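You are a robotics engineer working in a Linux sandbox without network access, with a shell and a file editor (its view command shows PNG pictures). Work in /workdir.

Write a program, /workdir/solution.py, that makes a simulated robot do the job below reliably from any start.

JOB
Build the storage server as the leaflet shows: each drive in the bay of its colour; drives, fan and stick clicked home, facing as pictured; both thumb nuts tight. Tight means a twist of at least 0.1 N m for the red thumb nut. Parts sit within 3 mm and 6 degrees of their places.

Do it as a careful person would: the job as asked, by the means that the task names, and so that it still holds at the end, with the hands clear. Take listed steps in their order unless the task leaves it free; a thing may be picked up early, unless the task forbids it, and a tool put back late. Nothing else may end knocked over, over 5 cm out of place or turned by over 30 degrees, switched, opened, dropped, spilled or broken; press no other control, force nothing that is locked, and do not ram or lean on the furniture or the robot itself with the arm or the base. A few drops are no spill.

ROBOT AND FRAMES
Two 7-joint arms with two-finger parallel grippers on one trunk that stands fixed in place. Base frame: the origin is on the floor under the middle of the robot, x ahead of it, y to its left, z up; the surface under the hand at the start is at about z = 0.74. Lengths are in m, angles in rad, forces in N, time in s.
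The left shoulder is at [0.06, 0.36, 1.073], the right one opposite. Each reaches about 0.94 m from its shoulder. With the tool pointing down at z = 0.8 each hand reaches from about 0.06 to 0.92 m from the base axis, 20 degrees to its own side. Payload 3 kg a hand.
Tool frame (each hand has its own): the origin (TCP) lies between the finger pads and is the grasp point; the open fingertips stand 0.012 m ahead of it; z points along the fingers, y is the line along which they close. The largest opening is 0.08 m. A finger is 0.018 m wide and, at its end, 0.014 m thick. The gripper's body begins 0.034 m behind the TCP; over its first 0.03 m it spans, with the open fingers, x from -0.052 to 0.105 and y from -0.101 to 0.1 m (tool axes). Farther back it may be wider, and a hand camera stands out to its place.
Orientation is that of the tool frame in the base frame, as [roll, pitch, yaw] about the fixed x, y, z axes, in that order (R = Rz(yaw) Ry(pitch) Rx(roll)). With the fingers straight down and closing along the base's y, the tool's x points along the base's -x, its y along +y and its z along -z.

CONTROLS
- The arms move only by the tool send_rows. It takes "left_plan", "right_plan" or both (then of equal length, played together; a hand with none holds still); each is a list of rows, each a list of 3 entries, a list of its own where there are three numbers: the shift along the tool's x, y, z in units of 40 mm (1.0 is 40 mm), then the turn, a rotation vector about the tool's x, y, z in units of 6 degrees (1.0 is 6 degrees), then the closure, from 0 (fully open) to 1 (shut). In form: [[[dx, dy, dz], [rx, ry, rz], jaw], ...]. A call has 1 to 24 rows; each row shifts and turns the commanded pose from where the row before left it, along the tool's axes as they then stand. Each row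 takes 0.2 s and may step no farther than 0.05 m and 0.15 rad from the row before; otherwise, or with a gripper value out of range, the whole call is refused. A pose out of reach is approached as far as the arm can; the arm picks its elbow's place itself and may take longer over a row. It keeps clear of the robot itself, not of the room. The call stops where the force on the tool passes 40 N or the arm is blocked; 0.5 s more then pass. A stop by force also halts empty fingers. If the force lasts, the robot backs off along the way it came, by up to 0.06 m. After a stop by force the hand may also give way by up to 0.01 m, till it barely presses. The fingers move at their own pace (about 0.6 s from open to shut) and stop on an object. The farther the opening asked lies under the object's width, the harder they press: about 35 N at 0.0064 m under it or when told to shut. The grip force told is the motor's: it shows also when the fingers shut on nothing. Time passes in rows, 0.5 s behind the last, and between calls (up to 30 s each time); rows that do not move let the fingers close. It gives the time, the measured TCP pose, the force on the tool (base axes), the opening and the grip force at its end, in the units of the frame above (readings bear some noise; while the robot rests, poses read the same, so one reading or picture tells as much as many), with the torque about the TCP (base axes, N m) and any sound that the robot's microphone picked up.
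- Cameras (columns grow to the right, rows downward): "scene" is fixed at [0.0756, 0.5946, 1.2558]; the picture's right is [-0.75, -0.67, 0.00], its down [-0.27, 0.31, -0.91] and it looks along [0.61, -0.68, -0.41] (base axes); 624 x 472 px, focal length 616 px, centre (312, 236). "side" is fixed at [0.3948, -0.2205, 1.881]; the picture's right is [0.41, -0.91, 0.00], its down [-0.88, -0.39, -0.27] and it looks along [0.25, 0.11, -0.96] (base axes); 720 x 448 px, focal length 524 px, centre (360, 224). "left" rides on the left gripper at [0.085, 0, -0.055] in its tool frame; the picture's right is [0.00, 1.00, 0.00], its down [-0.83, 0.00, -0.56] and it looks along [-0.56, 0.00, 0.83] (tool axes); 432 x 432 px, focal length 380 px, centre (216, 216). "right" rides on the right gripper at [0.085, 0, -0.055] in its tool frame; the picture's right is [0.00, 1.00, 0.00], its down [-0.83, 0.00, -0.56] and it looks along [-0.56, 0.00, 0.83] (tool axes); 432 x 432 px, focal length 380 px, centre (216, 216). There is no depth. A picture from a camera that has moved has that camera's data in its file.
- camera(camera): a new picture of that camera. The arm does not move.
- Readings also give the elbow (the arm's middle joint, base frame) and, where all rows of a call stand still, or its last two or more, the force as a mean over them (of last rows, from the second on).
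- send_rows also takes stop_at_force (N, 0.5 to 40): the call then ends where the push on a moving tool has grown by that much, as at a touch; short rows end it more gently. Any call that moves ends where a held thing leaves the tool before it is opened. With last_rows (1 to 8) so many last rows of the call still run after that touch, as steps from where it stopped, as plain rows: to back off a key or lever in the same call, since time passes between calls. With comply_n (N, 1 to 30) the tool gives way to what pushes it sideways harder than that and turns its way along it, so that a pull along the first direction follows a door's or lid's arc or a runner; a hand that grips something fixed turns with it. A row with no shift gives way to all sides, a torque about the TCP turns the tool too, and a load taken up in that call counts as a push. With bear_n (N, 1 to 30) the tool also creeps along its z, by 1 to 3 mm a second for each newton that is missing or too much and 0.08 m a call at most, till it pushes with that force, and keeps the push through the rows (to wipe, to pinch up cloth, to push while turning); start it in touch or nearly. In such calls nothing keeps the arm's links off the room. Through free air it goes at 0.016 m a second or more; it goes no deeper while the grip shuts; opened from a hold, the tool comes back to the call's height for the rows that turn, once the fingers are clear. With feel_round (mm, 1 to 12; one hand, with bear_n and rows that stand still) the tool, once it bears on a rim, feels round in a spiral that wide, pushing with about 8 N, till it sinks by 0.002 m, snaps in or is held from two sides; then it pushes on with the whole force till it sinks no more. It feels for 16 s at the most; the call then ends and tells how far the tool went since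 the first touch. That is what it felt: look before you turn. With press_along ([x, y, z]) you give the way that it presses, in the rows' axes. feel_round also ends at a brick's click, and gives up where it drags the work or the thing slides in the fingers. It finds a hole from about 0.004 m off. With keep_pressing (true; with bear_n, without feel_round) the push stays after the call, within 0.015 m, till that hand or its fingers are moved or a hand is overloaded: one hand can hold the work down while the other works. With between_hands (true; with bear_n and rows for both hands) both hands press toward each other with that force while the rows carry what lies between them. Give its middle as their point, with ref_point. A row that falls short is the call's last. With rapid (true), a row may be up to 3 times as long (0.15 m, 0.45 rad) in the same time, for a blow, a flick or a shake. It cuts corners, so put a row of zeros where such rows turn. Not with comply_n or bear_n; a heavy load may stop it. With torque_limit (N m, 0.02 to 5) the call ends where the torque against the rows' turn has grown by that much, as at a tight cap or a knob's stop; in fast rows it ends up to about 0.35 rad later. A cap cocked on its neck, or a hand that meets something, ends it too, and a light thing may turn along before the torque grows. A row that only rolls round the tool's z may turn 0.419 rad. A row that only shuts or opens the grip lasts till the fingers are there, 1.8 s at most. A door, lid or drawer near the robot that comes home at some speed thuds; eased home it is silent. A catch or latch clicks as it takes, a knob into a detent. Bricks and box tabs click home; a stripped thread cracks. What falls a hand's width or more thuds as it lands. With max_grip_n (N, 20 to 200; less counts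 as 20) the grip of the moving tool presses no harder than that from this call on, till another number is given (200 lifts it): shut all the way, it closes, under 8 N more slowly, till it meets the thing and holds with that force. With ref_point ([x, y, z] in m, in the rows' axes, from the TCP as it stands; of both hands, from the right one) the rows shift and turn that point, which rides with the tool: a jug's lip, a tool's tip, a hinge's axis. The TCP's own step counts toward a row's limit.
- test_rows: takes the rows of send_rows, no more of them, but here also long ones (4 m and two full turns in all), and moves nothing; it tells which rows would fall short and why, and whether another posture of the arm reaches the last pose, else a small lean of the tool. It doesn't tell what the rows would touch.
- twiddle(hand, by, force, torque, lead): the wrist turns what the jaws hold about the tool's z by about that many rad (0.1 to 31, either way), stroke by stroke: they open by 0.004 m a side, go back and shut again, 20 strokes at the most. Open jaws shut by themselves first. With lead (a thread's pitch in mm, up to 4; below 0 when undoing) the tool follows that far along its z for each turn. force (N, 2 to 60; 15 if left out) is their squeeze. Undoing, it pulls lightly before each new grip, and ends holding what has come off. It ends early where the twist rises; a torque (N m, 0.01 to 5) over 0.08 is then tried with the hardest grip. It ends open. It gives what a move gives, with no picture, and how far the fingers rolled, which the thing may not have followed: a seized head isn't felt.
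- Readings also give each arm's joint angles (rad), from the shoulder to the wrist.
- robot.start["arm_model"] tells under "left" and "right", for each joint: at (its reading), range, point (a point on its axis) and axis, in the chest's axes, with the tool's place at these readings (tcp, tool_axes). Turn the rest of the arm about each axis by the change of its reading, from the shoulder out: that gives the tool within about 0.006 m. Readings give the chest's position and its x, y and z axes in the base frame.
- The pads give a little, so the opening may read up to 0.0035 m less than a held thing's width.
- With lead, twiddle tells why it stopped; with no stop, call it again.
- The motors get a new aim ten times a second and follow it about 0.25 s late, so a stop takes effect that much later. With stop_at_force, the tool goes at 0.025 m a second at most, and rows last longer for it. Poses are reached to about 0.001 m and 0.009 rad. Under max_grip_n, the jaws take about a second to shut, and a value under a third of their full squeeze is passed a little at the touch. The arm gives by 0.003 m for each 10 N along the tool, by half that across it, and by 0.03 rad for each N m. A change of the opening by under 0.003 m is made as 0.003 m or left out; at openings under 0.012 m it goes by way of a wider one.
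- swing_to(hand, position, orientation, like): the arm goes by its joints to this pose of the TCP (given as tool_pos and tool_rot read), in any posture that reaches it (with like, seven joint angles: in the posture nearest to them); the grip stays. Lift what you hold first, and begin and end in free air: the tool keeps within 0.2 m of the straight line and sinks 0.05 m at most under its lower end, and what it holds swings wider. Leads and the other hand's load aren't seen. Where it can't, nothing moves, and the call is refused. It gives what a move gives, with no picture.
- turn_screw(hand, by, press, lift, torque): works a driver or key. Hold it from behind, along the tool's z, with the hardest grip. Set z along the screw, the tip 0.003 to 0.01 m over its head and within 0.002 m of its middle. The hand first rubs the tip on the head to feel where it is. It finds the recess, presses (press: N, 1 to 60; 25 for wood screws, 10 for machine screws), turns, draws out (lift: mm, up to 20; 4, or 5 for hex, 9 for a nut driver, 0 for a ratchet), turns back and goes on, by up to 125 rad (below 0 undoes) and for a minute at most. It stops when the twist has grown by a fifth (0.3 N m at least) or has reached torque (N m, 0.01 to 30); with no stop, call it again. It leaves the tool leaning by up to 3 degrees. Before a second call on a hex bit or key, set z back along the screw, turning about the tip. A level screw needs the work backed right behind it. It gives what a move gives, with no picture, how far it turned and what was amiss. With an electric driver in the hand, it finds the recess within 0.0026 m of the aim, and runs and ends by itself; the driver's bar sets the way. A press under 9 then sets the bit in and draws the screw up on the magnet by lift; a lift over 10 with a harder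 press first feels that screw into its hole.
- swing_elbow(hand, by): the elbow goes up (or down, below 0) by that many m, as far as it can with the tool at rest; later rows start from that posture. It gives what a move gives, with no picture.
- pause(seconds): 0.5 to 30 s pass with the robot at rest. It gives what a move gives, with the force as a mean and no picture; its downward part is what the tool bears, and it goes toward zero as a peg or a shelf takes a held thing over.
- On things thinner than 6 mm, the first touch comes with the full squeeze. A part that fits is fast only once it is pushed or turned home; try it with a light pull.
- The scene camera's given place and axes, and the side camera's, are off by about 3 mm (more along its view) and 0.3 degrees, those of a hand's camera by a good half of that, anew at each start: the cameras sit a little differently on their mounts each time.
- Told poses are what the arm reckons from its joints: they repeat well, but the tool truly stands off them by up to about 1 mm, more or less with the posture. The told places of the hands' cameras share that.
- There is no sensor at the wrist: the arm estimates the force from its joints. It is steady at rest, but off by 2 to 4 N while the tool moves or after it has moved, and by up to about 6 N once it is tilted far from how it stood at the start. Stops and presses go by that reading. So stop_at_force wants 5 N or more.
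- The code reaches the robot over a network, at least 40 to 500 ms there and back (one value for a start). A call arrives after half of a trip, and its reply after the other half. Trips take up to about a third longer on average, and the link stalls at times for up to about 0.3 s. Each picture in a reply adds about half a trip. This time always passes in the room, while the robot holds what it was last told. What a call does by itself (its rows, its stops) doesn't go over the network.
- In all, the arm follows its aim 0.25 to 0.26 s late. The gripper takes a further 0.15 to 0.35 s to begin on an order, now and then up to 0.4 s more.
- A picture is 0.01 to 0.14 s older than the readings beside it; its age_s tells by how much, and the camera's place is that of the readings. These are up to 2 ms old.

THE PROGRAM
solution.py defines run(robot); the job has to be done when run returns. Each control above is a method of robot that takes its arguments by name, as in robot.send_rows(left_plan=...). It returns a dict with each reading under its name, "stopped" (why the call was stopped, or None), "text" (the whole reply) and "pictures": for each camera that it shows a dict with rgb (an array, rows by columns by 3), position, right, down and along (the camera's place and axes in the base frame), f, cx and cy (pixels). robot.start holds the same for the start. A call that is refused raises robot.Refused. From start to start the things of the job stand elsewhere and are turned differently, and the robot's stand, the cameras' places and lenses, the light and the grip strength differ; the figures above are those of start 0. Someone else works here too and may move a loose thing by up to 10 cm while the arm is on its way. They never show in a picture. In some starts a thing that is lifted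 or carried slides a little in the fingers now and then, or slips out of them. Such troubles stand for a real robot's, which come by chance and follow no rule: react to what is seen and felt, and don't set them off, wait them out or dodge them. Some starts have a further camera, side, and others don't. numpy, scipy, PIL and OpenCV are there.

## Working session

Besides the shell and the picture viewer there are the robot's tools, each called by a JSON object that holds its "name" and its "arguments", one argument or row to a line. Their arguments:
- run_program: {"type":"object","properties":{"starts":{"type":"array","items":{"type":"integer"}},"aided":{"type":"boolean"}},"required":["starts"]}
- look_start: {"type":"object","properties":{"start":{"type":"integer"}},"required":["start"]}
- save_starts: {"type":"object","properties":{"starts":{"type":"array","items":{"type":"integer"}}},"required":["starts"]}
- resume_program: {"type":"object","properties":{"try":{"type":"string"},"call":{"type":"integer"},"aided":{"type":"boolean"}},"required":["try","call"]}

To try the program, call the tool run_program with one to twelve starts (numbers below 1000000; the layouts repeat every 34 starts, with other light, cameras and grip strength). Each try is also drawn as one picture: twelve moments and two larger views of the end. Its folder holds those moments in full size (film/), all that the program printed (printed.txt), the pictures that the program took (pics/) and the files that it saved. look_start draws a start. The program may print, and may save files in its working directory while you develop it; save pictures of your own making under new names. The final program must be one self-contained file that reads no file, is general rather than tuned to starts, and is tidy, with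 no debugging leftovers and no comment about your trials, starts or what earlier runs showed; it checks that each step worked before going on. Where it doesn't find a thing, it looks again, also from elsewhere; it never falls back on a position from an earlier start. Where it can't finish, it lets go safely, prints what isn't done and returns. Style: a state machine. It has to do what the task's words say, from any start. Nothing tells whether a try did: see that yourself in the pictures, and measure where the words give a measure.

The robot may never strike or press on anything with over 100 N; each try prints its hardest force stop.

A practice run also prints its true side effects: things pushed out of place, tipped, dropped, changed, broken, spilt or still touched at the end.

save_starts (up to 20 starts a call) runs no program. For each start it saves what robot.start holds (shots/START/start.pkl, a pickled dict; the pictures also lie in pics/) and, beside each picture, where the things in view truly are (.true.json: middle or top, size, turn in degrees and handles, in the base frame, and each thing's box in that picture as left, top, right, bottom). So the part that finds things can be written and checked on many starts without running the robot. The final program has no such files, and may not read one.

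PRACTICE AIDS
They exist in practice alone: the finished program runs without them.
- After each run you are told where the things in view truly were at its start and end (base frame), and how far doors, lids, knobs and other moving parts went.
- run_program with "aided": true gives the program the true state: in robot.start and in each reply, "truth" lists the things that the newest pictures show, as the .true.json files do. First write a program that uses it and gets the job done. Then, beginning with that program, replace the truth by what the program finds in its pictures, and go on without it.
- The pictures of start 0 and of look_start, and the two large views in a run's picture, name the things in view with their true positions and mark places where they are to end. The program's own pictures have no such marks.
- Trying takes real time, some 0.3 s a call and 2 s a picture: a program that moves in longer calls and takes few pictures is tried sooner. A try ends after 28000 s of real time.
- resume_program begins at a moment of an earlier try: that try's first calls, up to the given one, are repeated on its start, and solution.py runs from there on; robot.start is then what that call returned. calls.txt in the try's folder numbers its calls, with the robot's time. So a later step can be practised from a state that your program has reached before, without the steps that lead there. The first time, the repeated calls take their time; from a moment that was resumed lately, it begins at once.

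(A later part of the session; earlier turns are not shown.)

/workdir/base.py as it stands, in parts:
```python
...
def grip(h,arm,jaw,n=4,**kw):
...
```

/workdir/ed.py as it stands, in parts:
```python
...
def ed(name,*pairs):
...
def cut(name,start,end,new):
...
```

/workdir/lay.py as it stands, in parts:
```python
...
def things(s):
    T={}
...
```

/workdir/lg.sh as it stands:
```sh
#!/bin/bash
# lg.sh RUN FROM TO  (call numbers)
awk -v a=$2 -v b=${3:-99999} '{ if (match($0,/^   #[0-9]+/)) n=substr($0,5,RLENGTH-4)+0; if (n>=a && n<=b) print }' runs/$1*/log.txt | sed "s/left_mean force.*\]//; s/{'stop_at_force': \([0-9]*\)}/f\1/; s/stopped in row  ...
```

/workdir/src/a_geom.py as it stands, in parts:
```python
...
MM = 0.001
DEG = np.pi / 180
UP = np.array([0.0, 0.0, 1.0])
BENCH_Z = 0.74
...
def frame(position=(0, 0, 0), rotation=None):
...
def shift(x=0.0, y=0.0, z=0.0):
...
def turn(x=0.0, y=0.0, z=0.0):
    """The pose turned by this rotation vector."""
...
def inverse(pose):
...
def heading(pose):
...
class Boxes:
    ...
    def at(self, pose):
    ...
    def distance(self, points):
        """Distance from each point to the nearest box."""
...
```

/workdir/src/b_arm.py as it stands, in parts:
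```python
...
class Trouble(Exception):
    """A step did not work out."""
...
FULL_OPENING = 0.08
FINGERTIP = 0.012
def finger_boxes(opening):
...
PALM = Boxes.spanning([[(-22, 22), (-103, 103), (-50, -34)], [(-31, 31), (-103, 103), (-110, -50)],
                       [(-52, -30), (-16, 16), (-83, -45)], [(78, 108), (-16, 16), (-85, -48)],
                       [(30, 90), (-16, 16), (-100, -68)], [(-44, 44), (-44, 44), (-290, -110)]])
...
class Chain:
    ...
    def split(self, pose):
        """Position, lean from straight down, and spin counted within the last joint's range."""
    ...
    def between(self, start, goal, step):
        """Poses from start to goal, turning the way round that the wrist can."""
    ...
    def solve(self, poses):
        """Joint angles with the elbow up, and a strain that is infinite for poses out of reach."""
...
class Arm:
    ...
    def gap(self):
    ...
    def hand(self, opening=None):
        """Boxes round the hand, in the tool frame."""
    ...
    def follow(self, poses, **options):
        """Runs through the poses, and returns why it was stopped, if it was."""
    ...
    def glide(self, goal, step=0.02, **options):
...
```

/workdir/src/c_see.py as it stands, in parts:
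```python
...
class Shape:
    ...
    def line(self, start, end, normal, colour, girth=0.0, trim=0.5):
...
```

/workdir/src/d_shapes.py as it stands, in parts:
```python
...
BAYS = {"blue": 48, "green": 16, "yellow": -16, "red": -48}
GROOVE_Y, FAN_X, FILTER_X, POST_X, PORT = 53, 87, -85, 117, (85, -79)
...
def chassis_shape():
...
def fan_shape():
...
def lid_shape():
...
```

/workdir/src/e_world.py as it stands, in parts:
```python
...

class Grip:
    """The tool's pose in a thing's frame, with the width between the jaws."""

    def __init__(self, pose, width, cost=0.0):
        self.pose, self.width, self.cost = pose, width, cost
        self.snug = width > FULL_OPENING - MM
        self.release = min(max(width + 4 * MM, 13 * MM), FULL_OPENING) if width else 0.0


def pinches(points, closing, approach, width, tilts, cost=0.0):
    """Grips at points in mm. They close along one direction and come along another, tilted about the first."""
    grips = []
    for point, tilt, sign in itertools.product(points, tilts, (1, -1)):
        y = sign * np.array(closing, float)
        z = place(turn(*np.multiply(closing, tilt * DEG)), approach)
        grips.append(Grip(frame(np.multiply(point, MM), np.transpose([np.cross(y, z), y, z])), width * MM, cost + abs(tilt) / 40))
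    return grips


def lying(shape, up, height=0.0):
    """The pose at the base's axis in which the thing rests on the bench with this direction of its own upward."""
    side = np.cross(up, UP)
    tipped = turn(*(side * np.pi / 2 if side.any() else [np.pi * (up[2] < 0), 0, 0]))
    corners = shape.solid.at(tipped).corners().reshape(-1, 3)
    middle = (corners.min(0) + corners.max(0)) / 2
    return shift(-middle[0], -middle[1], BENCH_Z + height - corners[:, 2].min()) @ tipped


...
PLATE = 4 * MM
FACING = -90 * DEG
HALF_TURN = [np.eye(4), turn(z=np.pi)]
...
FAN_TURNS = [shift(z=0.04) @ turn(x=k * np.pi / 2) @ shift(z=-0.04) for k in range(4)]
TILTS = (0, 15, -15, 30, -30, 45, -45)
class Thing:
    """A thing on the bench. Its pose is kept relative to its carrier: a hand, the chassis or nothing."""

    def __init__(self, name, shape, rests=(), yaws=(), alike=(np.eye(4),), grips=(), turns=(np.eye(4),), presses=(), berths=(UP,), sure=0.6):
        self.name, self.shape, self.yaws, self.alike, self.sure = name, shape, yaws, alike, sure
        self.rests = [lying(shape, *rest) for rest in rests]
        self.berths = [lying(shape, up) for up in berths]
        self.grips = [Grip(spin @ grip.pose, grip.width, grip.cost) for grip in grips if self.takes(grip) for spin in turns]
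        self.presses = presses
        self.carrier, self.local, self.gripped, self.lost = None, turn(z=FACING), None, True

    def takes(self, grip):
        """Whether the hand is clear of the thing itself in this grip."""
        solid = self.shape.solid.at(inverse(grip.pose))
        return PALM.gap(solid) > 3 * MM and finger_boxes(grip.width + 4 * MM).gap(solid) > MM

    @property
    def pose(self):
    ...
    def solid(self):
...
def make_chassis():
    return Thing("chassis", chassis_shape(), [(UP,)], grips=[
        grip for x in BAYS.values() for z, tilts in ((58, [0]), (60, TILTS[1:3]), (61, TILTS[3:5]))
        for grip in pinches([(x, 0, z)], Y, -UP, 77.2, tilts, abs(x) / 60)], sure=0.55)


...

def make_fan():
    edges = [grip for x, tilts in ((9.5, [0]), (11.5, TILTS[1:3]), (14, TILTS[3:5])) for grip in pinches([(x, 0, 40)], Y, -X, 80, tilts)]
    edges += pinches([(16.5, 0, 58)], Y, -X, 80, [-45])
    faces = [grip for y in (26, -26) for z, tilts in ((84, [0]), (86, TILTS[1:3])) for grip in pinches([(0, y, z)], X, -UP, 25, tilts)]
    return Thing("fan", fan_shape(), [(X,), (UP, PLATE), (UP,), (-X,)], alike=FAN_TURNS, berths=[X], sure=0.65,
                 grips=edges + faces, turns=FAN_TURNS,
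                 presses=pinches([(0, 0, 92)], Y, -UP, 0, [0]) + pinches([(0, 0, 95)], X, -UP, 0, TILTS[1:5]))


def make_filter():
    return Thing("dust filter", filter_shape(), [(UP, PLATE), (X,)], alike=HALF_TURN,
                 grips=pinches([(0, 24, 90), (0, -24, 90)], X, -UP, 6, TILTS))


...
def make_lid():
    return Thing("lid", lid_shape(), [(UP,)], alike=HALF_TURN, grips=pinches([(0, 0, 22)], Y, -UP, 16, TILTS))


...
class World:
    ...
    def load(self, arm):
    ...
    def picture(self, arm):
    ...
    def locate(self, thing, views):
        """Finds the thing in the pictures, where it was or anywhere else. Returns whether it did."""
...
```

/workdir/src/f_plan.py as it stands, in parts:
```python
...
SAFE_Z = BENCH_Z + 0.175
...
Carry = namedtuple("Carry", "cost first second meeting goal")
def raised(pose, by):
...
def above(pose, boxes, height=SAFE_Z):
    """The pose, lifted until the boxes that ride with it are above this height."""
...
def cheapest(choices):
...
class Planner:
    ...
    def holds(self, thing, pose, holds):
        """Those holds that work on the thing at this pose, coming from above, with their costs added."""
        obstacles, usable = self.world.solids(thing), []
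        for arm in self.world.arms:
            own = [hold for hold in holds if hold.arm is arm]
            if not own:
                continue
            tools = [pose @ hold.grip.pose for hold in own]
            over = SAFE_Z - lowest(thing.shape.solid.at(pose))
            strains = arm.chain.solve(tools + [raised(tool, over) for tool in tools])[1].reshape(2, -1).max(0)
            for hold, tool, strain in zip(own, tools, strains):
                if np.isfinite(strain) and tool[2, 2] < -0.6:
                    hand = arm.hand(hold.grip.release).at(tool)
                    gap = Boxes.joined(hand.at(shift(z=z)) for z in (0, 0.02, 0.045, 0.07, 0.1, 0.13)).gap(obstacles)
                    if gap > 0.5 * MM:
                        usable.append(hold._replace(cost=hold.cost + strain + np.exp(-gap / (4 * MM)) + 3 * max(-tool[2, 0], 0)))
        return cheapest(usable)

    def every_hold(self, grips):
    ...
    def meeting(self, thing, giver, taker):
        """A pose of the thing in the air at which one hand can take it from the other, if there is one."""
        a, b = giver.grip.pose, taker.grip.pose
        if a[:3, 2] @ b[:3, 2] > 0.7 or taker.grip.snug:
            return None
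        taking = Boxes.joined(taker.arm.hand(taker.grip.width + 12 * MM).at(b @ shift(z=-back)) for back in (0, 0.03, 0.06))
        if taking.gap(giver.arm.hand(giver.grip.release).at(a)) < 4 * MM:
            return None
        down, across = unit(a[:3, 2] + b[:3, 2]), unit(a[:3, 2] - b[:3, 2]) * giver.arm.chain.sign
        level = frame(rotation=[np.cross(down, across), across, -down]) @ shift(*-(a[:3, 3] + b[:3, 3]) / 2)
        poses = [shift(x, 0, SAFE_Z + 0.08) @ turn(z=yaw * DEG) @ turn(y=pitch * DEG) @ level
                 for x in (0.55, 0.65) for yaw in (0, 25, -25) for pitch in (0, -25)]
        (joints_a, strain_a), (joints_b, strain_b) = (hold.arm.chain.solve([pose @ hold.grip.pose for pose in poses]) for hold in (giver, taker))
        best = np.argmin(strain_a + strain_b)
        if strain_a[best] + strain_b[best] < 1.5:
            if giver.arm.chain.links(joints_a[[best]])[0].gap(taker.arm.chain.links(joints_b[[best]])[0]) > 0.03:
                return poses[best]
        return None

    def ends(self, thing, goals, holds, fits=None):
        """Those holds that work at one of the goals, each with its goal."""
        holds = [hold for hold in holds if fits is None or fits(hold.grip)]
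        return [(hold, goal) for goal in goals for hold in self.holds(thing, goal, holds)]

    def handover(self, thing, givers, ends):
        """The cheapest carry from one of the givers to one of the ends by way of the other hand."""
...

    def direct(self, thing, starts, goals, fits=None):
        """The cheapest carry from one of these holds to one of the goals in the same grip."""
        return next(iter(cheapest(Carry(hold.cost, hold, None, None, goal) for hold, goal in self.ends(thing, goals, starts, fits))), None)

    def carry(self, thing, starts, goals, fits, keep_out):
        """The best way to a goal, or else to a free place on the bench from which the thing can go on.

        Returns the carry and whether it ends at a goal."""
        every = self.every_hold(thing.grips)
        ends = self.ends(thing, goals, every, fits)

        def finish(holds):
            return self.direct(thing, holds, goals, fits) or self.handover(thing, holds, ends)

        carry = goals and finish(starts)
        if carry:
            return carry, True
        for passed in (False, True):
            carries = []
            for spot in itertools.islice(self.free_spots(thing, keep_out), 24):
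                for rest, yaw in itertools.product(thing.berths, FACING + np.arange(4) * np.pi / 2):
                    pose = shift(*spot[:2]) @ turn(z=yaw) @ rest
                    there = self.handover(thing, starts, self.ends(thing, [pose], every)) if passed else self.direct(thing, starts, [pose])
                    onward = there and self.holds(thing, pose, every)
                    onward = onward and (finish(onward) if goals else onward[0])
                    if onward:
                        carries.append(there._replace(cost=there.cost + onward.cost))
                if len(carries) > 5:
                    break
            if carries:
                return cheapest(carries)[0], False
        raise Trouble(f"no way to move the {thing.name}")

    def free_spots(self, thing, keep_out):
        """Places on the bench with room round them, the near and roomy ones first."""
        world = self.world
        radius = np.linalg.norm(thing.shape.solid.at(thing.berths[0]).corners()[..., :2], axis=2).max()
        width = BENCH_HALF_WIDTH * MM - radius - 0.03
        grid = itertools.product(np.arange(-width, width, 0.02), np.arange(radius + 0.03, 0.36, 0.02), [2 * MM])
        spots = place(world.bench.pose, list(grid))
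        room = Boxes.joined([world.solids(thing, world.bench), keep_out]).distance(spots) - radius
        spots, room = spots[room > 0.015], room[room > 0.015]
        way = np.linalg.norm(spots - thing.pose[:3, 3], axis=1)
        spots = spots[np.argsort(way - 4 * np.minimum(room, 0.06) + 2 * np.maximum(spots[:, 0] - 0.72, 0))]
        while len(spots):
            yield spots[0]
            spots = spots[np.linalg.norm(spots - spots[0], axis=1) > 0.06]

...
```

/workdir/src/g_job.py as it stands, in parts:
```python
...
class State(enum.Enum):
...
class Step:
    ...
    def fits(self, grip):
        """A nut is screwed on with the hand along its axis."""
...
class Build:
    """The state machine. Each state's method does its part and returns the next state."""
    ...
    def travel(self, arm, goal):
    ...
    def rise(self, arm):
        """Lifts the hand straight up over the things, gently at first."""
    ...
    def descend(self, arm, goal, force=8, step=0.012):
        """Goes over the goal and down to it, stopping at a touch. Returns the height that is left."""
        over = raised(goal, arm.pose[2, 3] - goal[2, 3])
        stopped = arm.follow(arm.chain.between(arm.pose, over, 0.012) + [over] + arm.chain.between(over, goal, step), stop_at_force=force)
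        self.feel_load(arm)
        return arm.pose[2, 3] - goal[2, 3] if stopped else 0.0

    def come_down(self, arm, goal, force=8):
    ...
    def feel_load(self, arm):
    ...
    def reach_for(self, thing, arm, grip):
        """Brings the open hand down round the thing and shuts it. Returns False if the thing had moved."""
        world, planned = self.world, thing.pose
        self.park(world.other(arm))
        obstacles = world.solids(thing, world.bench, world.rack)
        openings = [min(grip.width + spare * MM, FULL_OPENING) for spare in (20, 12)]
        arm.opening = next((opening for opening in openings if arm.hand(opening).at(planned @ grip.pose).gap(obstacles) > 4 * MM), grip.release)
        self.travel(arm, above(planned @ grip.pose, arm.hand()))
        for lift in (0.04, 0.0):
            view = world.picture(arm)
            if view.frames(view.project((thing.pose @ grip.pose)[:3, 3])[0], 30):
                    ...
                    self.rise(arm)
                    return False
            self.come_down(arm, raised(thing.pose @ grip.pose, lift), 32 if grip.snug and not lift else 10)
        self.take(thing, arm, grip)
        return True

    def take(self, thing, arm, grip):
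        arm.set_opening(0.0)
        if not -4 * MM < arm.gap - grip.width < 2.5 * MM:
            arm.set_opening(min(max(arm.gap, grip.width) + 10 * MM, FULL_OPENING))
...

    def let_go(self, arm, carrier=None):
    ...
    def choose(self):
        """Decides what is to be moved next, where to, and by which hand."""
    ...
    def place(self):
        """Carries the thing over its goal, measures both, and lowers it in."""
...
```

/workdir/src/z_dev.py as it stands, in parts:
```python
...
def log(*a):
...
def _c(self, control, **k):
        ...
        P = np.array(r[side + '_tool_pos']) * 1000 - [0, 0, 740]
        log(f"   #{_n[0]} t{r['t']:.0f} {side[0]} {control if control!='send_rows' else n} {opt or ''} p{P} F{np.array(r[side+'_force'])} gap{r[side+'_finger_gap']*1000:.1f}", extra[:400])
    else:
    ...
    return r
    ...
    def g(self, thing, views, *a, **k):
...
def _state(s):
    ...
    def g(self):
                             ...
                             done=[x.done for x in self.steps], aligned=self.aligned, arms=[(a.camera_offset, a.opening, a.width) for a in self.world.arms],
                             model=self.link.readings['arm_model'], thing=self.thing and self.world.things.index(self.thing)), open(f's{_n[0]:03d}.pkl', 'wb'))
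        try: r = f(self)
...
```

View /workdir/tmp/a.png

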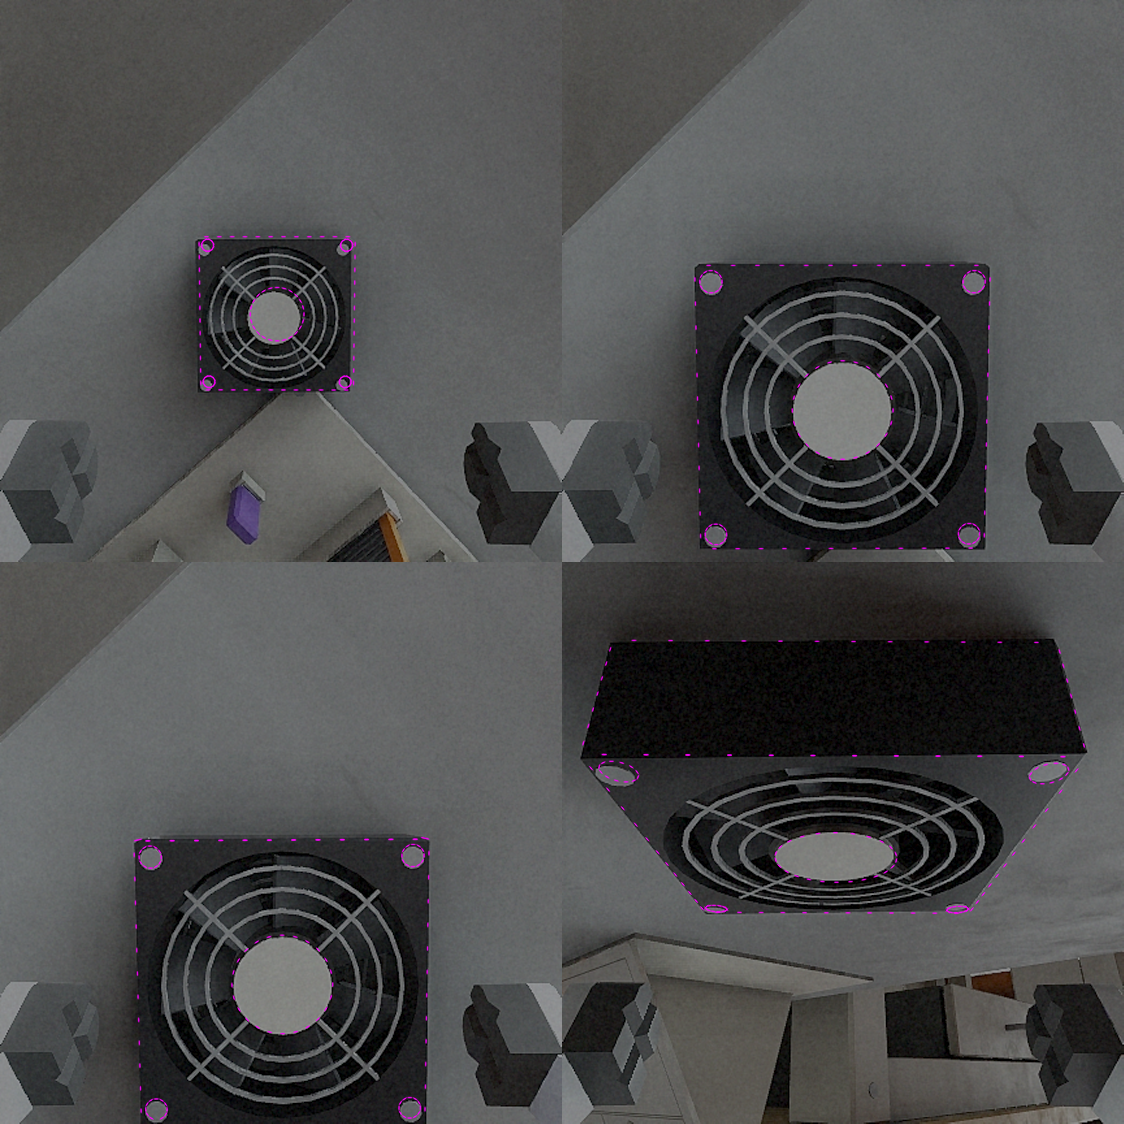

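```bash
cd /workdir && export OMP_NUM_THREADS=1 OPENBLAS_NUM_THREADS=1 && python lay.py | sed "s/leaf.*//" && cat ed.py h1.py && python - <<'E'
import pickle,numpy as np
s=pickle.load(open('shots/0/start.pkl','rb'))
m=s['arm_model']['left']
for k,v in m.items(): print(k,np.round(v,3).tolist() if not isinstance(v,str) else v)
print([k for k in s])
E
```

```text
0 [ 0.05 -0.05] ch (0.834,-0.164,95) fan (0.704,0.298,-61,t90) lid (0.815,-0.464,74) nut (0.596,0.226,-63) (0.576,-0.333,96) 
1 [ 0.05 -0.05] ch (0.779,-0.148,77) fan (0.870,0.235,20,t87) lid (0.828,-0.446,-83) nut (0.642,-0.254,55) (0.578,0.175,-21) 
2 [0.   0.05] ch (0.726,-0.040,-89) fan (0.580,-0.110,-117,t90) lid (0.794,-0.335,-105) nut (0.608,0.088,121) (0.848,-0.085,101) 
3 [0. 0.] ch (0.683,-0.069,-92) fan (0.843,0.198,-90,t90) lid (0.786,-0.403,-108) nut (0.836,-0.014,153) (0.548,0.043,9) 
4 [ 0.  -0.1] ch (0.719,-0.184,101) fan (0.840,0.027,35,t90) lid (0.756,-0.487,83) nut (0.563,-0.103,97) (0.557,-0.208,96) 
5 [ 0.05 -0.05] ch (0.754,-0.110,-90) fan (0.860,0.242,27,t92) lid (0.914,-0.437,178) nut (0.620,-0.025,-156) (0.897,-0.120,-46) 
6 [0.  0.1] ch (0.684,0.045,-90) fan (0.788,0.384,37,t95) lid (0.805,-0.320,-25) nut (0.668,-0.121,130) (0.828,0.136,-39) 
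7 [0. 0.] ch (0.729,-0.085,110) fan (0.841,0.346,177,t90) lid (0.825,-0.466,-27) nut (0.556,0.047,-138) (0.582,-0.015,72) 
8 [0.  0.1] ch (0.714,0.038,-90) fan (0.871,0.115,146,t90) lid (0.799,-0.352,105) nut (0.595,-0.010,-95) (0.590,-0.114,-36) 
9 [0.05 0.  ] ch (0.723,-0.067,-85) fan (0.844,0.324,48,t87) lid (0.837,-0.424,-101) nut (0.593,0.005,-170) (0.573,-0.397,11) 
10 [0.   0.05] ch (0.750,-0.020,-86) fan (0.886,0.351,80,t90) lid (0.777,-0.313,-87) nut (0.530,0.214,121) (0.623,-0.029,-173) 
11 [0.   0.05] ch (0.733,-0.015,-90) fan (0.803,0.354,42,t87) lid (0.842,-0.426,-179) nut (0.575,0.111,55) (0.569,-0.114,-176) 
12 [0.   0.05] ch (0.717,-0.003,20) fan (0.581,0.381,90,t92) lid (0.758,-0.386,86) nut (0.545,-0.264,103) (0.846,0.209,89) 
13 [0. 0.] ch (0.759,-0.088,-100) fan (0.634,0.341,143,t90) lid (0.871,-0.400,0) nut (0.827,0.100,107) (0.581,-0.138,-171) 
14 [0.   0.05] ch (0.728,-0.041,-85) fan (0.827,0.153,-10,t90) lid (0.789,-0.357,74) nut (0.565,-0.147,-124) (0.530,-0.316,80) 
15 [ 0.   -0.05] ch (0.737,-0.162,-174) fan (0.577,-0.016,173,t90) lid (0.790,-0.422,-103) nut (0.683,-0.008,12) (0.670,-0.370,-161) 
16 [0.05 0.  ] ch (0.790,-0.085,59) fan (0.775,0.130,-90,t0) lid (0.796,-0.449,84) nut (0.877,0.122,161) (0.598,-0.416,121) 
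17 [ 0.05 -0.1 ] ch (0.753,-0.174,171) fan (0.668,0.239,90,t88) lid (0.823,-0.546,99) nut (0.882,-0.329,-138) (0.578,-0.145,46) 
18 [ 0.05 -0.05] ch (0.798,-0.131,-81) fan (0.622,-0.126,-50,t90) lid (0.900,-0.481,142) nut (0.619,-0.004,-24) (0.641,-0.053,25) 
19 [0. 0.] ch (0.734,-0.096,-103) fan (0.807,0.223,0,t87) lid (0.774,-0.392,96) nut (0.598,-0.184,-20) (0.548,-0.203,-115) 
20 [ 0.   -0.05] ch (0.670,-0.123,-103) fan (0.610,0.263,90,t90) lid (0.906,-0.515,18) nut (0.796,0.129,99) (0.534,-0.252,-178) 
21 [0.05 0.  ] ch (0.755,-0.063,-100) fan (0.888,0.224,-128,t90) lid (0.822,-0.377,-85) nut (0.604,-0.067,53) (0.892,-0.118,-8) 
22 [0.05 0.  ] ch (0.768,-0.080,-90) fan (0.626,0.038,77,t90) lid (0.821,-0.437,-71) nut (0.895,-0.216,-131) (0.625,-0.150,166) 
23 [ 0.05 -0.05] ch (0.805,-0.115,-78) fan (0.623,0.271,91,t93) lid (0.927,-0.489,39) nut (0.618,-0.014,-152) (0.656,-0.229,2) 
24 [0.   0.05] ch (0.725,-0.037,-97) fan (0.800,0.288,0,t93) lid (0.867,-0.388,-17) nut (0.822,0.149,25) (0.546,-0.408,57) 
25 [0.05 0.  ] ch (0.827,-0.084,-85) fan (0.648,-0.060,-135,t90) lid (0.861,-0.382,-98) nut (0.655,0.023,-16) (0.647,-0.200,-100) 
26 [0.   0.05] ch (0.702,-0.036,-93) fan (0.686,0.384,90,t91) lid (0.800,-0.345,87) nut (0.853,0.108,-140) (0.843,0.065,117) 
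27 [0. 0.] ch (0.718,-0.080,-90) fan (0.565,0.014,-130,t90) lid (0.764,-0.413,-87) nut (0.573,-0.138,-111) (0.840,-0.137,97) 
28 [0.  0.1] ch (0.629,0.017,89) fan (0.812,0.078,-91,t90) lid (0.826,-0.362,-50) nut (0.541,0.178,136) (0.785,-0.033,-99) 
29 [0. 0.] ch (0.694,-0.037,-21) fan (0.829,0.142,0,t88) lid (0.865,-0.447,-12) nut (0.562,-0.209,121) (0.525,-0.287,-178) 
30 [ 0.05 -0.05] ch (0.817,-0.143,-94) fan (0.573,0.248,-180,t85) lid (0.876,-0.498,64) nut (0.663,-0.137,78) (0.609,-0.182,57) 
31 [ 0.05 -0.05] ch (0.732,-0.128,-83) fan (0.657,0.262,90,t93) lid (0.940,-0.491,-4) nut (0.597,-0.215,59) (0.875,-0.182,-102) 
32 [ 0.05 -0.05] ch (0.751,-0.122,-98) fan (0.641,0.308,173,t90) lid (0.847,-0.482,-90) nut (0.781,-0.300,63) (0.603,-0.224,149) 
33 [ 0.   -0.05] ch (0.760,-0.137,-76) fan (0.810,0.246,5,t93) lid (0.767,-0.461,-85) nut (0.588,-0.232,-69) (0.577,-0.116,57) 
"""tiny exact-replace helper"""
def ed(name,*pairs):
    import glob
    p=glob.glob(f'/workdir/src/{name}_*.py')[0]; s=open(p).read()
    for a,b in zip(pairs[::2],pairs[1::2]):
        assert s.count(a)==1,(s.count(a),a)
        s=s.replace(a,b)
    open(p,'w').write(s)
def cut(name,start,end,new):
    import glob
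    p=glob.glob(f'/workdir/src/{name}_*.py')[0]; s=open(p).read()
    assert s.count(start)==1,(s.count(start),start)
    i=s.index(start); j=s.index(end,i+len(start)) if end else len(s)
    open(p,'w').write(s[:i]+new+s[j:])
def exp(self):
    w=self.world; th=w.fan; self.thing=th
    hs=[h for h in self.planner.holds(th,th.pose,self.planner.every_hold(th.grips))]
    log([(h.arm.side,round(h.cost,2),h.grip.wedged) for h in hs])
    _,arm,grip=hs[0]
    for k in range(2):
        self.reach_for(th,arm,grip)
        p=arm.pose
        arm.glide(raised(p,0.03),0.006); w.picture(arm)
        self.descend(arm,raised(p,-0.002),6,0.003)
        self.let_go(arm)
        self.link.call('pause',seconds=1)
        for i in range(4):
            arm.glide(raised(arm.pose,0.006),0.002); self.link.call('pause',seconds=0.5)
        arm.glide(raised(arm.pose,0.02),0.004)
        w.locate(th,[w.picture(arm)])
        if th.pose[2,3]>BENCH_Z+0.02: break
    return State.DONE
Build.choose=exp
at [0.07, 0.07, 0.067, 1.955, -0.005, 1.117, 0.139]
range [[-2.862, 2.862], [-1.728, 1.728], [-2.862, 2.862], [0.105, 3.037], [-2.862, 2.862], [-0.576, 3.124], [-3.648, 2.077]]
point [[0.06, 0.36, 0.0], [0.06, 0.36, 0.0], [0.082, 0.358, 0.315], [0.164, 0.347, 0.31], [0.541, 0.295, 0.215], [0.541, 0.295, 0.215], [0.628, 0.283, 0.108]]
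axis [[0.0, 0.0, -1.0], [0.07, 0.998, 0.0], [-0.07, 0.005, -0.998], [0.136, 0.991, -0.005], [-0.89, 0.124, 0.438], [0.138, 0.99, 0.0], [0.0, 0.0, 1.0]]Traceback (most recent call last):
  File "<stdin>", line 4, in <module>
    return _wrapfunc(a, 'round', decimals=decimals, out=out)
    return _wrapit(obj, method, *args, **kwds)
    result = getattr(arr, method)(*args, **kwds)
numpy._core._exceptions._UFuncOutputCastingError: Cannot cast ufunc 'multiply' output from dtype('float64') to dtype('bool') with casting rule 'same_kind'
```

View /workdir/start0/pics/000_scene.png

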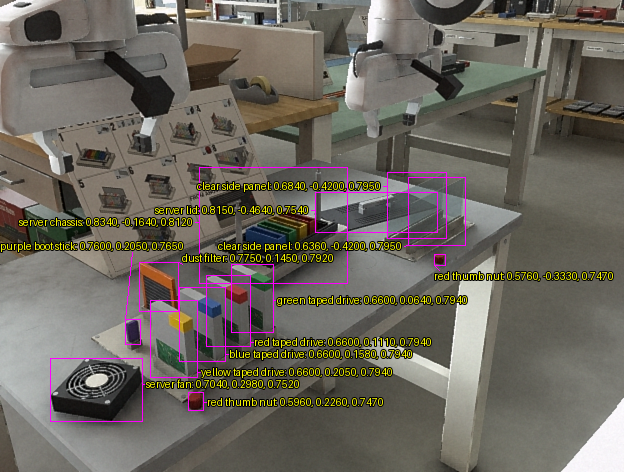

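```bash
cd /workdir && export OMP_NUM_THREADS=1 OPENBLAS_NUM_THREADS=1 && python - <<'E'
from ed import *
ed('z',"model=self.link.readings['arm_model'],","model=self.link.readings['arm_model'], readings={k: v for k, v in self.link.readings.items() if k not in ('pictures','truth')},")
E
cat > rs.py <<'E'
"""restore a Build offline from sNNN.pkl"""
from dev import *
from ov import getview
class R:
    class Refused(Exception): pass
def restore(run,n,start=0):
    s=load(glob.glob(f'runs/{run}*/s{n:03d}.pkl')[0]); r=R(); r.start=s.get('readings') or load(f'shots/{start}/start.pkl')
    b=Build(r); w=b.world
    for th,(local,lost,car) in zip(w.things,s['things']):
        th.gripped,th.local,th.lost,th.carrier=local,local,lost,{None:None,'chassis':w.chassis,'left':w.arms[0],'right':w.arms[1]}[car]
    for x,d in zip(b.steps,s['done']): x.done=d
    for a,(o,op,wd) in zip(w.arms,s['arms']): a.camera_offset,a.opening,a.width=o,op,wd
    b.aligned=s['aligned']; b.thing=None if s['thing'] is None else w.things[s['thing']]
    return b
def P(T): return f"({T[0,3]*1000:.1f},{T[1,3]*1000:.1f},{(T[2,3]-BENCH_Z)*1000:.1f} h{heading(T)/DEG:.1f} l{np.arccos(np.clip(abs(T[2,2]),0,1))/DEG:.1f})"
E
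cat > t25.py <<'E'
from rs import *
b=restore('019',149,9); w=b.world
b.choose(); c=b.carry; arm=c.first.arm
t=w.fan.pose@c.first.grip.pose; print(P(t),t[:3,2])
arm.exact=raised(t,0.17); w.fan.carrier=arm; w.fan.local=inverse(c.first.grip.pose)
goal=c.meeting@c.first.grip.pose; print(P(goal),goal[:3,2])
print(arm.chain.split(arm.exact)[3:]/DEG,arm.chain.split(goal)[3:]/DEG)
poses=arm.chain.between(arm.exact,goal,0.03)
j,s=arm.chain.solve(poses); print(np.c_[j,s])
E
python t25.py
```

```text
(901.6,278.6,26.8 h138.8 l30.2) [ 0.39 -0.31 -0.86]
(645.0,25.7,247.1 h33.9 l53.3) [ 0.57 -0.56 -0.6 ]
[-18.77 -23.68 -40.81] [ -37.44  -37.91 -153.4 ]
[[-0.01  0.88  0.13  1.22  0.36  0.62 -1.    0.21]
 [-0.01  0.84  0.15  1.31  0.39  0.57 -1.1   0.16]
 [-0.    0.8   0.16  1.38  0.42  0.52 -1.21  0.13]
 [-0.    0.76  0.18  1.45  0.45  0.48 -1.31  0.11]
 [ 0.    0.72  0.19  1.51  0.49  0.44 -1.42  0.1 ]
 [ 0.    0.69  0.21  1.57  0.53  0.4  -1.53  0.09]
 [ 0.01  0.66  0.23  1.62  0.57  0.36 -1.64  0.08]
 [ 0.01  0.63  0.25  1.67  0.61  0.33 -1.76  0.08]
 [ 0.01  0.61  0.27  1.72  0.66  0.29 -1.88  0.08]
 [ 0.01  0.58  0.3   1.76  0.71  0.26 -2.    0.08]
 [ 0.01  0.56  0.32  1.8   0.77  0.23 -2.13  0.09]
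 [ 0.02  0.54  0.34  1.83  0.84  0.2  -2.26  0.09]
 [ 0.02  0.52  0.36  1.86  0.92  0.17 -2.41  0.1 ]
 [ 0.04  0.5   0.38  1.88  1.01  0.15 -2.56  0.12]
 [ 0.06  0.48  0.38  1.9   1.12  0.13 -2.73  0.14]
 [ 0.09  0.46  0.37  1.91  1.24  0.12 -2.9   0.18]
 [ 0.14  0.44  0.34  1.91  1.37  0.12 -3.09  0.26]
 [ 0.2   0.42  0.31  1.92  1.49  0.12 -3.26  0.41]
 [ 0.24  0.41  0.29  1.93  1.61  0.12 -3.44  0.71]
 [ 0.31  0.39  0.24  1.93  1.73  0.13 -3.6    inf]
 [ 0.51  0.36  0.04  1.95  1.83  0.18 -3.73   inf]
 [ 0.75  0.35 -0.2   1.97  1.93  0.23 -3.83   inf]
 [-0.39  0.61  1.04  2.21  0.42 -0.35 -2.84  0.68]]
```

```bash
cd /workdir && export OMP_NUM_THREADS=1 OPENBLAS_NUM_THREADS=1 && python - <<'E'
from ed import *
ed('g','''        stopped = arm.follow(arm.chain.between(arm.pose, over, 0.012) + [over] + arm.chain.between(over, goal, step), stop_at_force=force)
        self.feel_load(arm)
        return arm.pose[2, 3] - goal[2, 3] if stopped else 0.0
''','''        arm.follow(arm.chain.between(arm.pose, over, 0.012) + [over] + arm.chain.between(over, goal, step), stop_at_force=force)
        self.feel_load(arm)
        return arm.pose[2, 3] - goal[2, 3]
''','''            self.come_down(arm, raised(thing.pose @ grip.pose, lift), 32 if grip.snug and not lift else 10)
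        self.take(thing, arm, grip)
        return True
''','''            if grip.snug and not lift:
                self.straddle(thing, arm, thing.pose @ grip.pose)
            else:
                self.come_down(arm, raised(thing.pose @ grip.pose, lift), 10)
        self.take(thing, arm, grip)
        return True

    def straddle(self, thing, arm, tool):
        """Gets the jaws round a thing as wide as their opening. One finger goes down first and shoves it into line."""
        up, across = max(np.r_[thing.pose[:3, :3].T, -thing.pose[:3, :3].T], key=lambda axis: axis[2]), tool[:3, 1]
        tip = min(place(tool, [(x, FULL_OPENING / 2, FINGERTIP) for x in (-9 * MM, 9 * MM)]), key=lambda point: point @ up)
        depth = ((thing.solid.corners() - tip) @ up).max()

        def pose(out, under, roll):
            return shift(*tip + out * MM * across + (depth - under * MM) * up) @ turn(*roll * DEG * np.cross(up, across)) @ shift(*-tip) @ tool

        self.come_down(arm, pose(3, 4, 6), 10)
        goal = pose(-3.3, depth / MM, 0)
        corners = [arm.pose, pose(-1.5, 4, 6), pose(-3, 2.5, 0), goal]
        arm.follow([pose for a, b in zip(corners, corners[1:]) for pose in arm.chain.between(a, b, 2 * MM) + [b]], stop_at_force=25)
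        if arm.pose[2, 3] > goal[2, 3] + 3 * MM:
            raise Trouble(f"the jaws did not get round the {thing.name}")
''')
ed('f','''        poses = [shift(x, 0, SAFE_Z + 0.08) @ turn(z=yaw * DEG) @ turn(y=pitch * DEG) @ level
                 for x in (0.55, 0.65) for yaw in (0, 25, -25) for pitch in (0, -25)]
        (joints_a, strain_a), (joints_b, strain_b) = (hold.arm.chain.solve([pose @ hold.grip.pose for pose in poses]) for hold in (giver, taker))
        best = np.argmin(strain_a + strain_b)
        if strain_a[best] + strain_b[best] < 1.5:
''','''        poses = [shift(x, 0, SAFE_Z + 0.13) @ turn(z=yaw * DEG) @ turn(y=pitch * DEG) @ level
                 for x in (0.5, 0.6) for yaw in (0, 25, -25) for pitch in (0, -20, 20)]
        (joints_a, strain_a), (joints_b, strain_b) = (hold.arm.chain.solve([pose @ hold.grip.pose for pose in poses]) for hold in (giver, taker))
        strain = strain_a + strain_b + 4 * np.maximum(0.6 - np.minimum(joints_a, joints_b)[:, 5], 0)
        best = np.argmin(strain)
        if strain[best] < 1.5:
''')
E
python t25.py | tail -8
cat > h1.py <<'E'
def exp(self):
    w=self.world; th=w.fan; self.thing=th
    for k in range(6):
        hs=[h for h in self.planner.holds(th,th.pose,self.planner.every_hold(th.grips))]
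        log([(h.arm.side,round(h.cost,2)) for h in hs])
        _,arm,grip=hs[k%min(3,len(hs))]
        try:
            if not self.reach_for(th,arm,grip): continue
            p=arm.pose
            arm.glide(raised(p,0.03),0.006)
            self.descend(arm,raised(p,-0.002),6,0.003)
            self.let_go(arm)
        except Trouble as e: log('TROUBLE',e)
        self.rise(arm)
        w.locate(th,[w.picture(arm)])
    return State.DONE
Build.choose=exp
E
ls runs | tail -4; python mk.py resume=018_start9:127 hook=h1.py
```

```text
 [ 0.17  0.58  0.11  1.45  0.63  1.4  -2.61  0.1 ]
 [ 0.18  0.57  0.11  1.46  0.65  1.43 -2.67  0.1 ]
 [ 0.19  0.56  0.11  1.47  0.66  1.45 -2.74  0.11]
 [ 0.19  0.56  0.11  1.47  0.68  1.47 -2.8   0.12]
 [ 0.2   0.56  0.11  1.48  0.7   1.49 -2.86  0.13]
 [ 0.21  0.55  0.12  1.49  0.71  1.51 -2.92  0.14]
 [ 0.22  0.55  0.12  1.49  0.73  1.53 -2.99  0.16]
 [ 0.22  0.54  0.12  1.5   0.75  1.54 -3.05  0.19]]
016_start0
017_start0
018_start9
019_start9
1704 lines
```

{"name": "resume_program", "arguments": {
  "try": "018_start9",
  "call": 127,
  "aided": true
}}

```text
start 9: the program ran to its end; ended at 501 s after 19 calls; force stops 0; side effects: wnas fan is still touched; picture: runs/020_start9/film.png
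truly, at the start (base frame, m): server chassis middle [0.723, -0.067, 0.812], turned -85.0 degrees; dust filter middle [0.775, 0.195, 0.792], turned -90.0 degrees; clear side panel middle [0.636, -0.37, 0.795], turned -90.0 degrees; clear side panel middle [0.684, -0.37, 0.795], turned -90.0 degrees; server lid middle [0.837, -0.424, 0.754], turned -101.0 degrees; red taped drive middle [0.66, 0.161, 0.794], turned -90.0 degrees; yellow taped drive middle [0.66, 0.255, 0.794], turned -90.0 degrees; green taped drive middle [0.66, 0.114, 0.794], turned -90.0 degrees; blue taped drive middle [0.66, 0.208, 0.794], turned -90.0 degrees; server fan middle [0.844, 0.324, 0.755], turned 48.0 degrees; red thumb nut middle [0.593, 0.005, 0.747], turned -170.0 degrees; red thumb nut middle [0.573, -0.397, 0.747], turned 11.0 degrees; purple boot stick middle [0.76, 0.255, 0.765], turned -90.0 degrees
truly, at the end (base frame, m): server chassis middle [0.656, -0.079, 0.812], turned -90.0 degrees; dust filter middle [0.775, 0.195, 0.792], turned -90.0 degrees; clear side panel middle [0.636, -0.37, 0.795], turned -90.0 degrees; clear side panel middle [0.684, -0.37, 0.795], turned -90.0 degrees; server lid middle [0.837, -0.424, 0.754], turned -101.0 degrees; red taped drive middle [0.669, -0.031, 0.82], turned -89.0 degrees; yellow taped drive middle [0.669, -0.063, 0.82], turned -90.0 degrees; green taped drive middle [0.67, -0.095, 0.82], turned -89.0 degrees; blue taped drive middle [0.67, -0.127, 0.82], turned -90.0 degrees; server fan middle [0.848, 0.327, 0.913], turned -131.0 degrees; red thumb nut middle [0.666, 0.361, 0.747], turned -75.0 degrees; red thumb nut middle [0.573, -0.397, 0.747], turned 11.0 degrees; purple boot stick middle [0.76, 0.255, 0.765], turned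 -90.0 degrees
```

```bash
cd /workdir && ./lg.sh 020 127 400 200 | head -60
```

```text
 #128 t451 r 20 p[450.4 -499.2 381.6] F[0.1 0.7 -1.1] gap0.0 
 #129 t457 l 24 p[846.1 321. 188. ] F[-2.1 0.4 -2. ] gap80.0 
 locate fan True [0.85] (817.5,292.6,15.6 h38.8 l88.6) d[-1.9 -1.9 -1.4][0.1 1.9 0.7] 0.1s
 #131 t464 l 13 f10 p[845.4 323.9 66. ] F[-0.6 -0.1 -1.2] gap80.0 
 locate fan True [0.82] (817.0,292.1,16.6 h43.7 l87.8) d[1. -0.1 -0.8][-0. -0.8 -0.1] 0.1s
 #133 t468 l 7 f10 p[848.8 320. 41.6] F[0.1 0.3 -0.4] gap80.0 
 #134 t474 l 24 f25 p[842.8 324.1 38.7] F[0.3 -0.7 3. ] gap80.0 
 #135 t476 l 6 f25 p[843.7 324.1 33. ] F[-0.5 0.8 8.7] gap80.1 
TROUBLE the jaws did not get round the fan
 #136 t480 l 13 p[842.1 325.1 182. ] F[-0.5 0.4 -2.2] gap80.0 
 locate fan False [0.21, 0.42, 0.51, 0.49, 0.39] (817.0,292.1,16.6 h43.7 l87.8) d[0. 0. 0.][0. 0. 0.] 2.0s
[('left', np.float64(0.74)), ('left', np.float64(0.74)), ('left', np.float64(1.0)), ('left', np.float64(1.0)), ('left', np.float64(1.08)), ('left', np.float64(1.08)), ('left', np.float64(1.14)), ('lef
 #138 t484 l 2 p[844.7 322.7 188.6] F[0. 0.8 -2.2] gap80.0 
 locate fan False [0.46, 0.49, 0.44, 0.46] (817.0,292.1,16.6 h43.7 l87.8) d[0. 0. 0.][0. 0. 0.] 1.5s
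[('left', np.float64(0.74)), ('left', np.float64(0.74)), ('left', np.float64(1.0)), ('left', np.float64(1.0)), ('left', np.float64(1.08)), ('left', np.float64(1.08)), ('left', np.float64(1.14)), ('lef
 #140 t488 l 3 p[844.2 322. 191.3] F[-1.7 0.1 -1.5] gap80.0 
 locate fan False [0.49, 0.47, 0.48, 0.41] (817.0,292.1,16.6 h43.7 l87.8) d[0. 0. 0.][0. 0. 0.] 1.5s
[('left', np.float64(0.74)), ('left', np.float64(0.74)), ('left', np.float64(1.0)), ('left', np.float64(1.0)), ('left', np.float64(1.08)), ('left', np.float64(1.08)), ('left', np.float64(1.14)), ('lef
 #142 t492 l 3 p[844.3 323.5 188.3] F[-0.8 -0.1 -1.4] gap80.0 
 locate fan False [0.44, 0.45, 0.45, 0.45] (817.0,292.1,16.6 h43.7 l87.8) d[0. 0. 0.][0. 0. 0.] 1.6s
[('left', np.float64(0.74)), ('left', np.float64(0.74)), ('left', np.float64(1.0)), ('left', np.float64(1.0)), ('left', np.float64(1.08)), ('left', np.float64(1.08)), ('left', np.float64(1.14)), ('lef
 locate fan False [0.4, 0.52, 0.51, 0.46] (817.0,292.1,16.6 h43.7 l87.8) d[0. 0. 0.][0. 0. 0.] 1.8s
[('left', np.float64(0.74)), ('left', np.float64(0.74)), ('left', np.float64(1.0)), ('left', np.float64(1.0)), ('left', np.float64(1.08)), ('left', np.float64(1.08)), ('left', np.float64(1.14)), ('lef
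 #145 t500 l 4 p[844.2 321.9 190. ] F[-0.5 -0.5 -3.3] gap80.0 
 locate fan False [0.45, 0.37, 0.54, 0.39] (817.0,292.1,16.6 h43.7 l87.8) d[0. 0. 0.][0. 0. 0.] 1.6s
END done=4 real 58s cpu 12s sim 500s
```

```bash
cd /workdir && export OMP_NUM_THREADS=1 OPENBLAS_NUM_THREADS=1 && python - <<'E'
from ed import *
cut('e','class Grip:','def lying(','''class Grip:
    """The tool's pose in a thing's frame, with the width between the jaws.

    To reach farther the hand may come rolled; the thing then swings into line as it is lifted."""

    def __init__(self, pose, width, cost=0.0, roll=0.0):
        self.pose, self.width, self.cost, self.roll = pose, width, cost, roll
        self.approach = pose @ turn(x=roll)
        self.snug = width > FULL_OPENING - MM
        self.release = min(max(width + 4 * MM + 0.03 * abs(roll), 13 * MM), FULL_OPENING) if width else 0.0


def pinches(points, closing, approach, width, tilts, cost=0.0, rolls=(0,)):
    """Grips at points in mm. They close along one direction and come along another, tilted about the first."""
    grips = []
    for point, tilt, roll, sign in itertools.product(points, tilts, rolls, (1, -1)):
        y = sign * np.array(closing, float)
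        z = place(turn(*np.multiply(closing, tilt * DEG)), approach)
        grips.append(Grip(frame(np.multiply(point, MM), np.transpose([np.cross(y, z), y, z])), width * MM, cost + abs(tilt) / 40, roll * DEG))
    return grips


''')
ed('e','''self.grips = [Grip(spin @ grip.pose, grip.width, grip.cost) for grip''','''self.grips = [Grip(spin @ grip.pose, grip.width, grip.cost, grip.roll) for grip''',
'''        solid = self.shape.solid.at(inverse(grip.pose))
        return PALM.gap(solid) > 3 * MM and finger_boxes(grip.width + 4 * MM).gap(solid) > MM
''','''        solid = self.shape.solid.at(inverse(grip.approach))
        return PALM.gap(solid) > 3 * MM and finger_boxes(max(grip.release, grip.width + 4 * MM)).gap(solid) > MM
''','''    return Thing("chassis", chassis_shape(), [(UP,)], grips=[
        grip for x in BAYS.values() for z, tilts in ((58, [0]), (60, TILTS[1:3]), (61, TILTS[3:5]))
        for grip in pinches([(x, 0, z)], Y, -UP, 77.2, tilts, abs(x) / 60)], sure=0.55)
''','''    bays = [grip for x in BAYS.values() for z, tilts in ((58, [0]), (60, TILTS[1:3]), (61, TILTS[3:5]))
            for grip in pinches([(x, 0, z)], Y, -UP, 77.2, tilts, abs(x) / 60)]
    slots = [grip for x, width in ((FAN_X, 31.8), (FILTER_X, 12.6))
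             for grip in pinches([(x, -28, 46.5), (x, 28, 46.5)], X, -UP, width, TILTS[1:5], 2)]
    return Thing("chassis", chassis_shape(), [(UP,)], grips=bays + slots, sure=0.55)
''','''    return Thing("lid", lid_shape(), [(UP,)], alike=HALF_TURN, grips=pinches([(0, 0, 22)], Y, -UP, 16, TILTS))
''','''    tilts = (*TILTS[:5], 38, -38)
    return Thing("lid", lid_shape(), [(UP,)], alike=HALF_TURN,
                 grips=pinches([(0, 0, 22)], Y, -UP, 16, tilts) + pinches([(22, 0, 22), (-22, 0, 22)], Y, -UP, 16, tilts, 1)
                 + pinches([(x, 0, 26) for x in (-22, 0, 22)], Y, -UP, 16, tilts, 3, rolls=(14, -14)))
''')
cut('e','def make_fan():','def make_filter','''def make_fan():
    edges = [grip for side in (1, -1) for x, tilts in ((10.5, [0]), (12, TILTS[1:3]), (14, TILTS[3:5]))
             for grip in pinches([(side * x, 0, 40)], Y, -side * X, 80, tilts)]
    deep = pinches([(0, 0, 68)], X, -UP, 25, TILTS[:3])
    shallow = [grip for y in (26, -26) for z, tilts in ((84, [0]), (86, TILTS[1:3])) for grip in pinches([(0, y, z)], X, -UP, 25, tilts, 0.3)]
    return Thing("fan", fan_shape(), [(X,), (UP, PLATE), (UP,), (-X,)], alike=FAN_TURNS, sure=0.65,
                 grips=edges + deep + shallow, turns=FAN_TURNS,
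                 presses=pinches([(0, 0, 92)], Y, -UP, 0, [0]) + pinches([(0, 0, 95)], X, -UP, 0, TILTS[1:5]))


''')
ed('e','presses=(), berths=(UP,), sure=0.6):','presses=(), sure=0.6):','''        self.berths = [lying(shape, up) for up in berths]
''','''        self.upright = lying(shape, UP)
''')
ed('f','''            tools = [pose @ hold.grip.pose for hold in own]
''','''            tools = [pose @ hold.grip.approach for hold in own]
''','''        if a[:3, 2] @ b[:3, 2] > 0.7 or taker.grip.snug:
            return None
''','''        if a[:3, 2] @ b[:3, 2] > 0.7:
            return None
''','''        holds = [hold for hold in holds if fits is None or fits(hold.grip)]
''','''        holds = [hold for hold in holds if not hold.grip.snug and not hold.grip.roll and (fits is None or fits(hold.grip))]
''')
cut('f','    def direct(self','    def free_spots','''    def direct(self, thing, starts, goals, fits=None):
        """The cheapest carry from one of these holds to one of the goals in the same grip."""
        aligned = {Grip(start.grip.pose, start.grip.width): start for start in starts}
        ends = self.ends(thing, goals, [start._replace(grip=grip) for grip, start in aligned.items()], fits)
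        return next(iter(cheapest(Carry(hold.cost, aligned[hold.grip], None, None, goal) for hold, goal in ends)), None)

    def carry(self, thing, starts, goals, fits, keep_out):
        """The best way to a goal, or else to a free place on the bench from which the thing can go on.

        Returns the carry and whether it ends at a goal."""
        every = self.every_hold(thing.grips)
        if all(start.grip.snug for start in starts):
            return self.unwedging(thing, starts, every), False
        starts = [start for start in starts if not start.grip.snug]
        ends = self.ends(thing, goals, every, fits)

        def finish(holds):
            return self.direct(thing, holds, goals, fits) or self.handover(thing, holds, ends)

        carry = goals and finish(starts)
        if carry:
            return carry, True
        for passed in (False, True):
            carries = []
            for spot in itertools.islice(self.free_spots(thing, keep_out), 24):
                for yaw in FACING + np.arange(4) * np.pi / 2:
                    pose = shift(*spot[:2]) @ turn(z=yaw) @ thing.upright
                    there = self.handover(thing, starts, self.ends(thing, [pose], every)) if passed else self.direct(thing, starts, [pose])
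                    onward = there and self.holds(thing, pose, every)
                    onward = onward and (finish(onward) if goals else onward[0])
                    if onward:
                        carries.append(there._replace(cost=there.cost + onward.cost))
                if len(carries) > 5:
                    break
            if carries:
                return cheapest(carries)[0], False
        raise Trouble(f"no way to move the {thing.name}")

    def unwedging(self, thing, starts, holds):
        """A snug grip can't let go by itself: the other hand takes the thing out of it with a deep grip, best from its top."""
        deep = [hold._replace(cost=hold.cost + hold.grip.pose[2, 2]) for hold in holds
                if not hold.grip.snug and thing.shape.solid.distance([hold.grip.pose[:3, 3]])[0] == 0]
        carry = self.handover(thing, starts, [(hold, None) for hold in deep])
        if carry is None:
            raise Trouble(f"no way to take the {thing.name}")
        return carry

''')
ed('f','thing.shape.solid.at(thing.berths[0])','thing.shape.solid.at(thing.upright)')
ed('g','''        arm.opening = next((opening for opening in openings if arm.hand(opening).at(planned @ grip.pose).gap(obstacles) > 4 * MM), grip.release)
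        self.travel(arm, above(planned @ grip.pose, arm.hand()))
''','''        arm.opening = next((opening for opening in openings if opening > grip.release and not grip.roll
                            and arm.hand(opening).at(planned @ grip.approach).gap(obstacles) > 4 * MM), grip.release)
        self.travel(arm, above(planned @ grip.approach, arm.hand()))
''','''self.come_down(arm, raised(thing.pose @ grip.pose, lift), 10)''','''self.come_down(arm, raised(thing.pose @ grip.approach, lift), 10)''',
'''        if arm.pose[2, 3] > goal[2, 3] + 3 * MM:
            raise Trouble(f"the jaws''','''        if arm.pose[2, 3] > goal[2, 3] + depth - 3 * MM:
            raise Trouble(f"the jaws''',
'''        if not -4 * MM < arm.gap - grip.width < 2.5 * MM:''','''        if not -4 * MM < arm.gap - grip.width < 2.5 * MM + 0.012 * abs(grip.roll):''')
ed('z','''gap{r[side+'_finger_gap']*1000:.1f}"''','''gap{r[side+'_finger_gap']*1000:.1f}/{r[side+'_finger_force']:.0f}"''')
E
python - <<'E'
from dev import *
for m in (make_fan(),make_lid(),make_chassis()): print(m.name,len(m.grips),sum(g.roll!=0 for g in m.grips),sum(g.width<0.04 for g in m.grips))
E
python mk.py resume=018_start9:127 "stop=b.steps[5].done"
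```

```text
fan 152 0 72
lid 102 68 102
chassis 14 0 0
1728 lines
```

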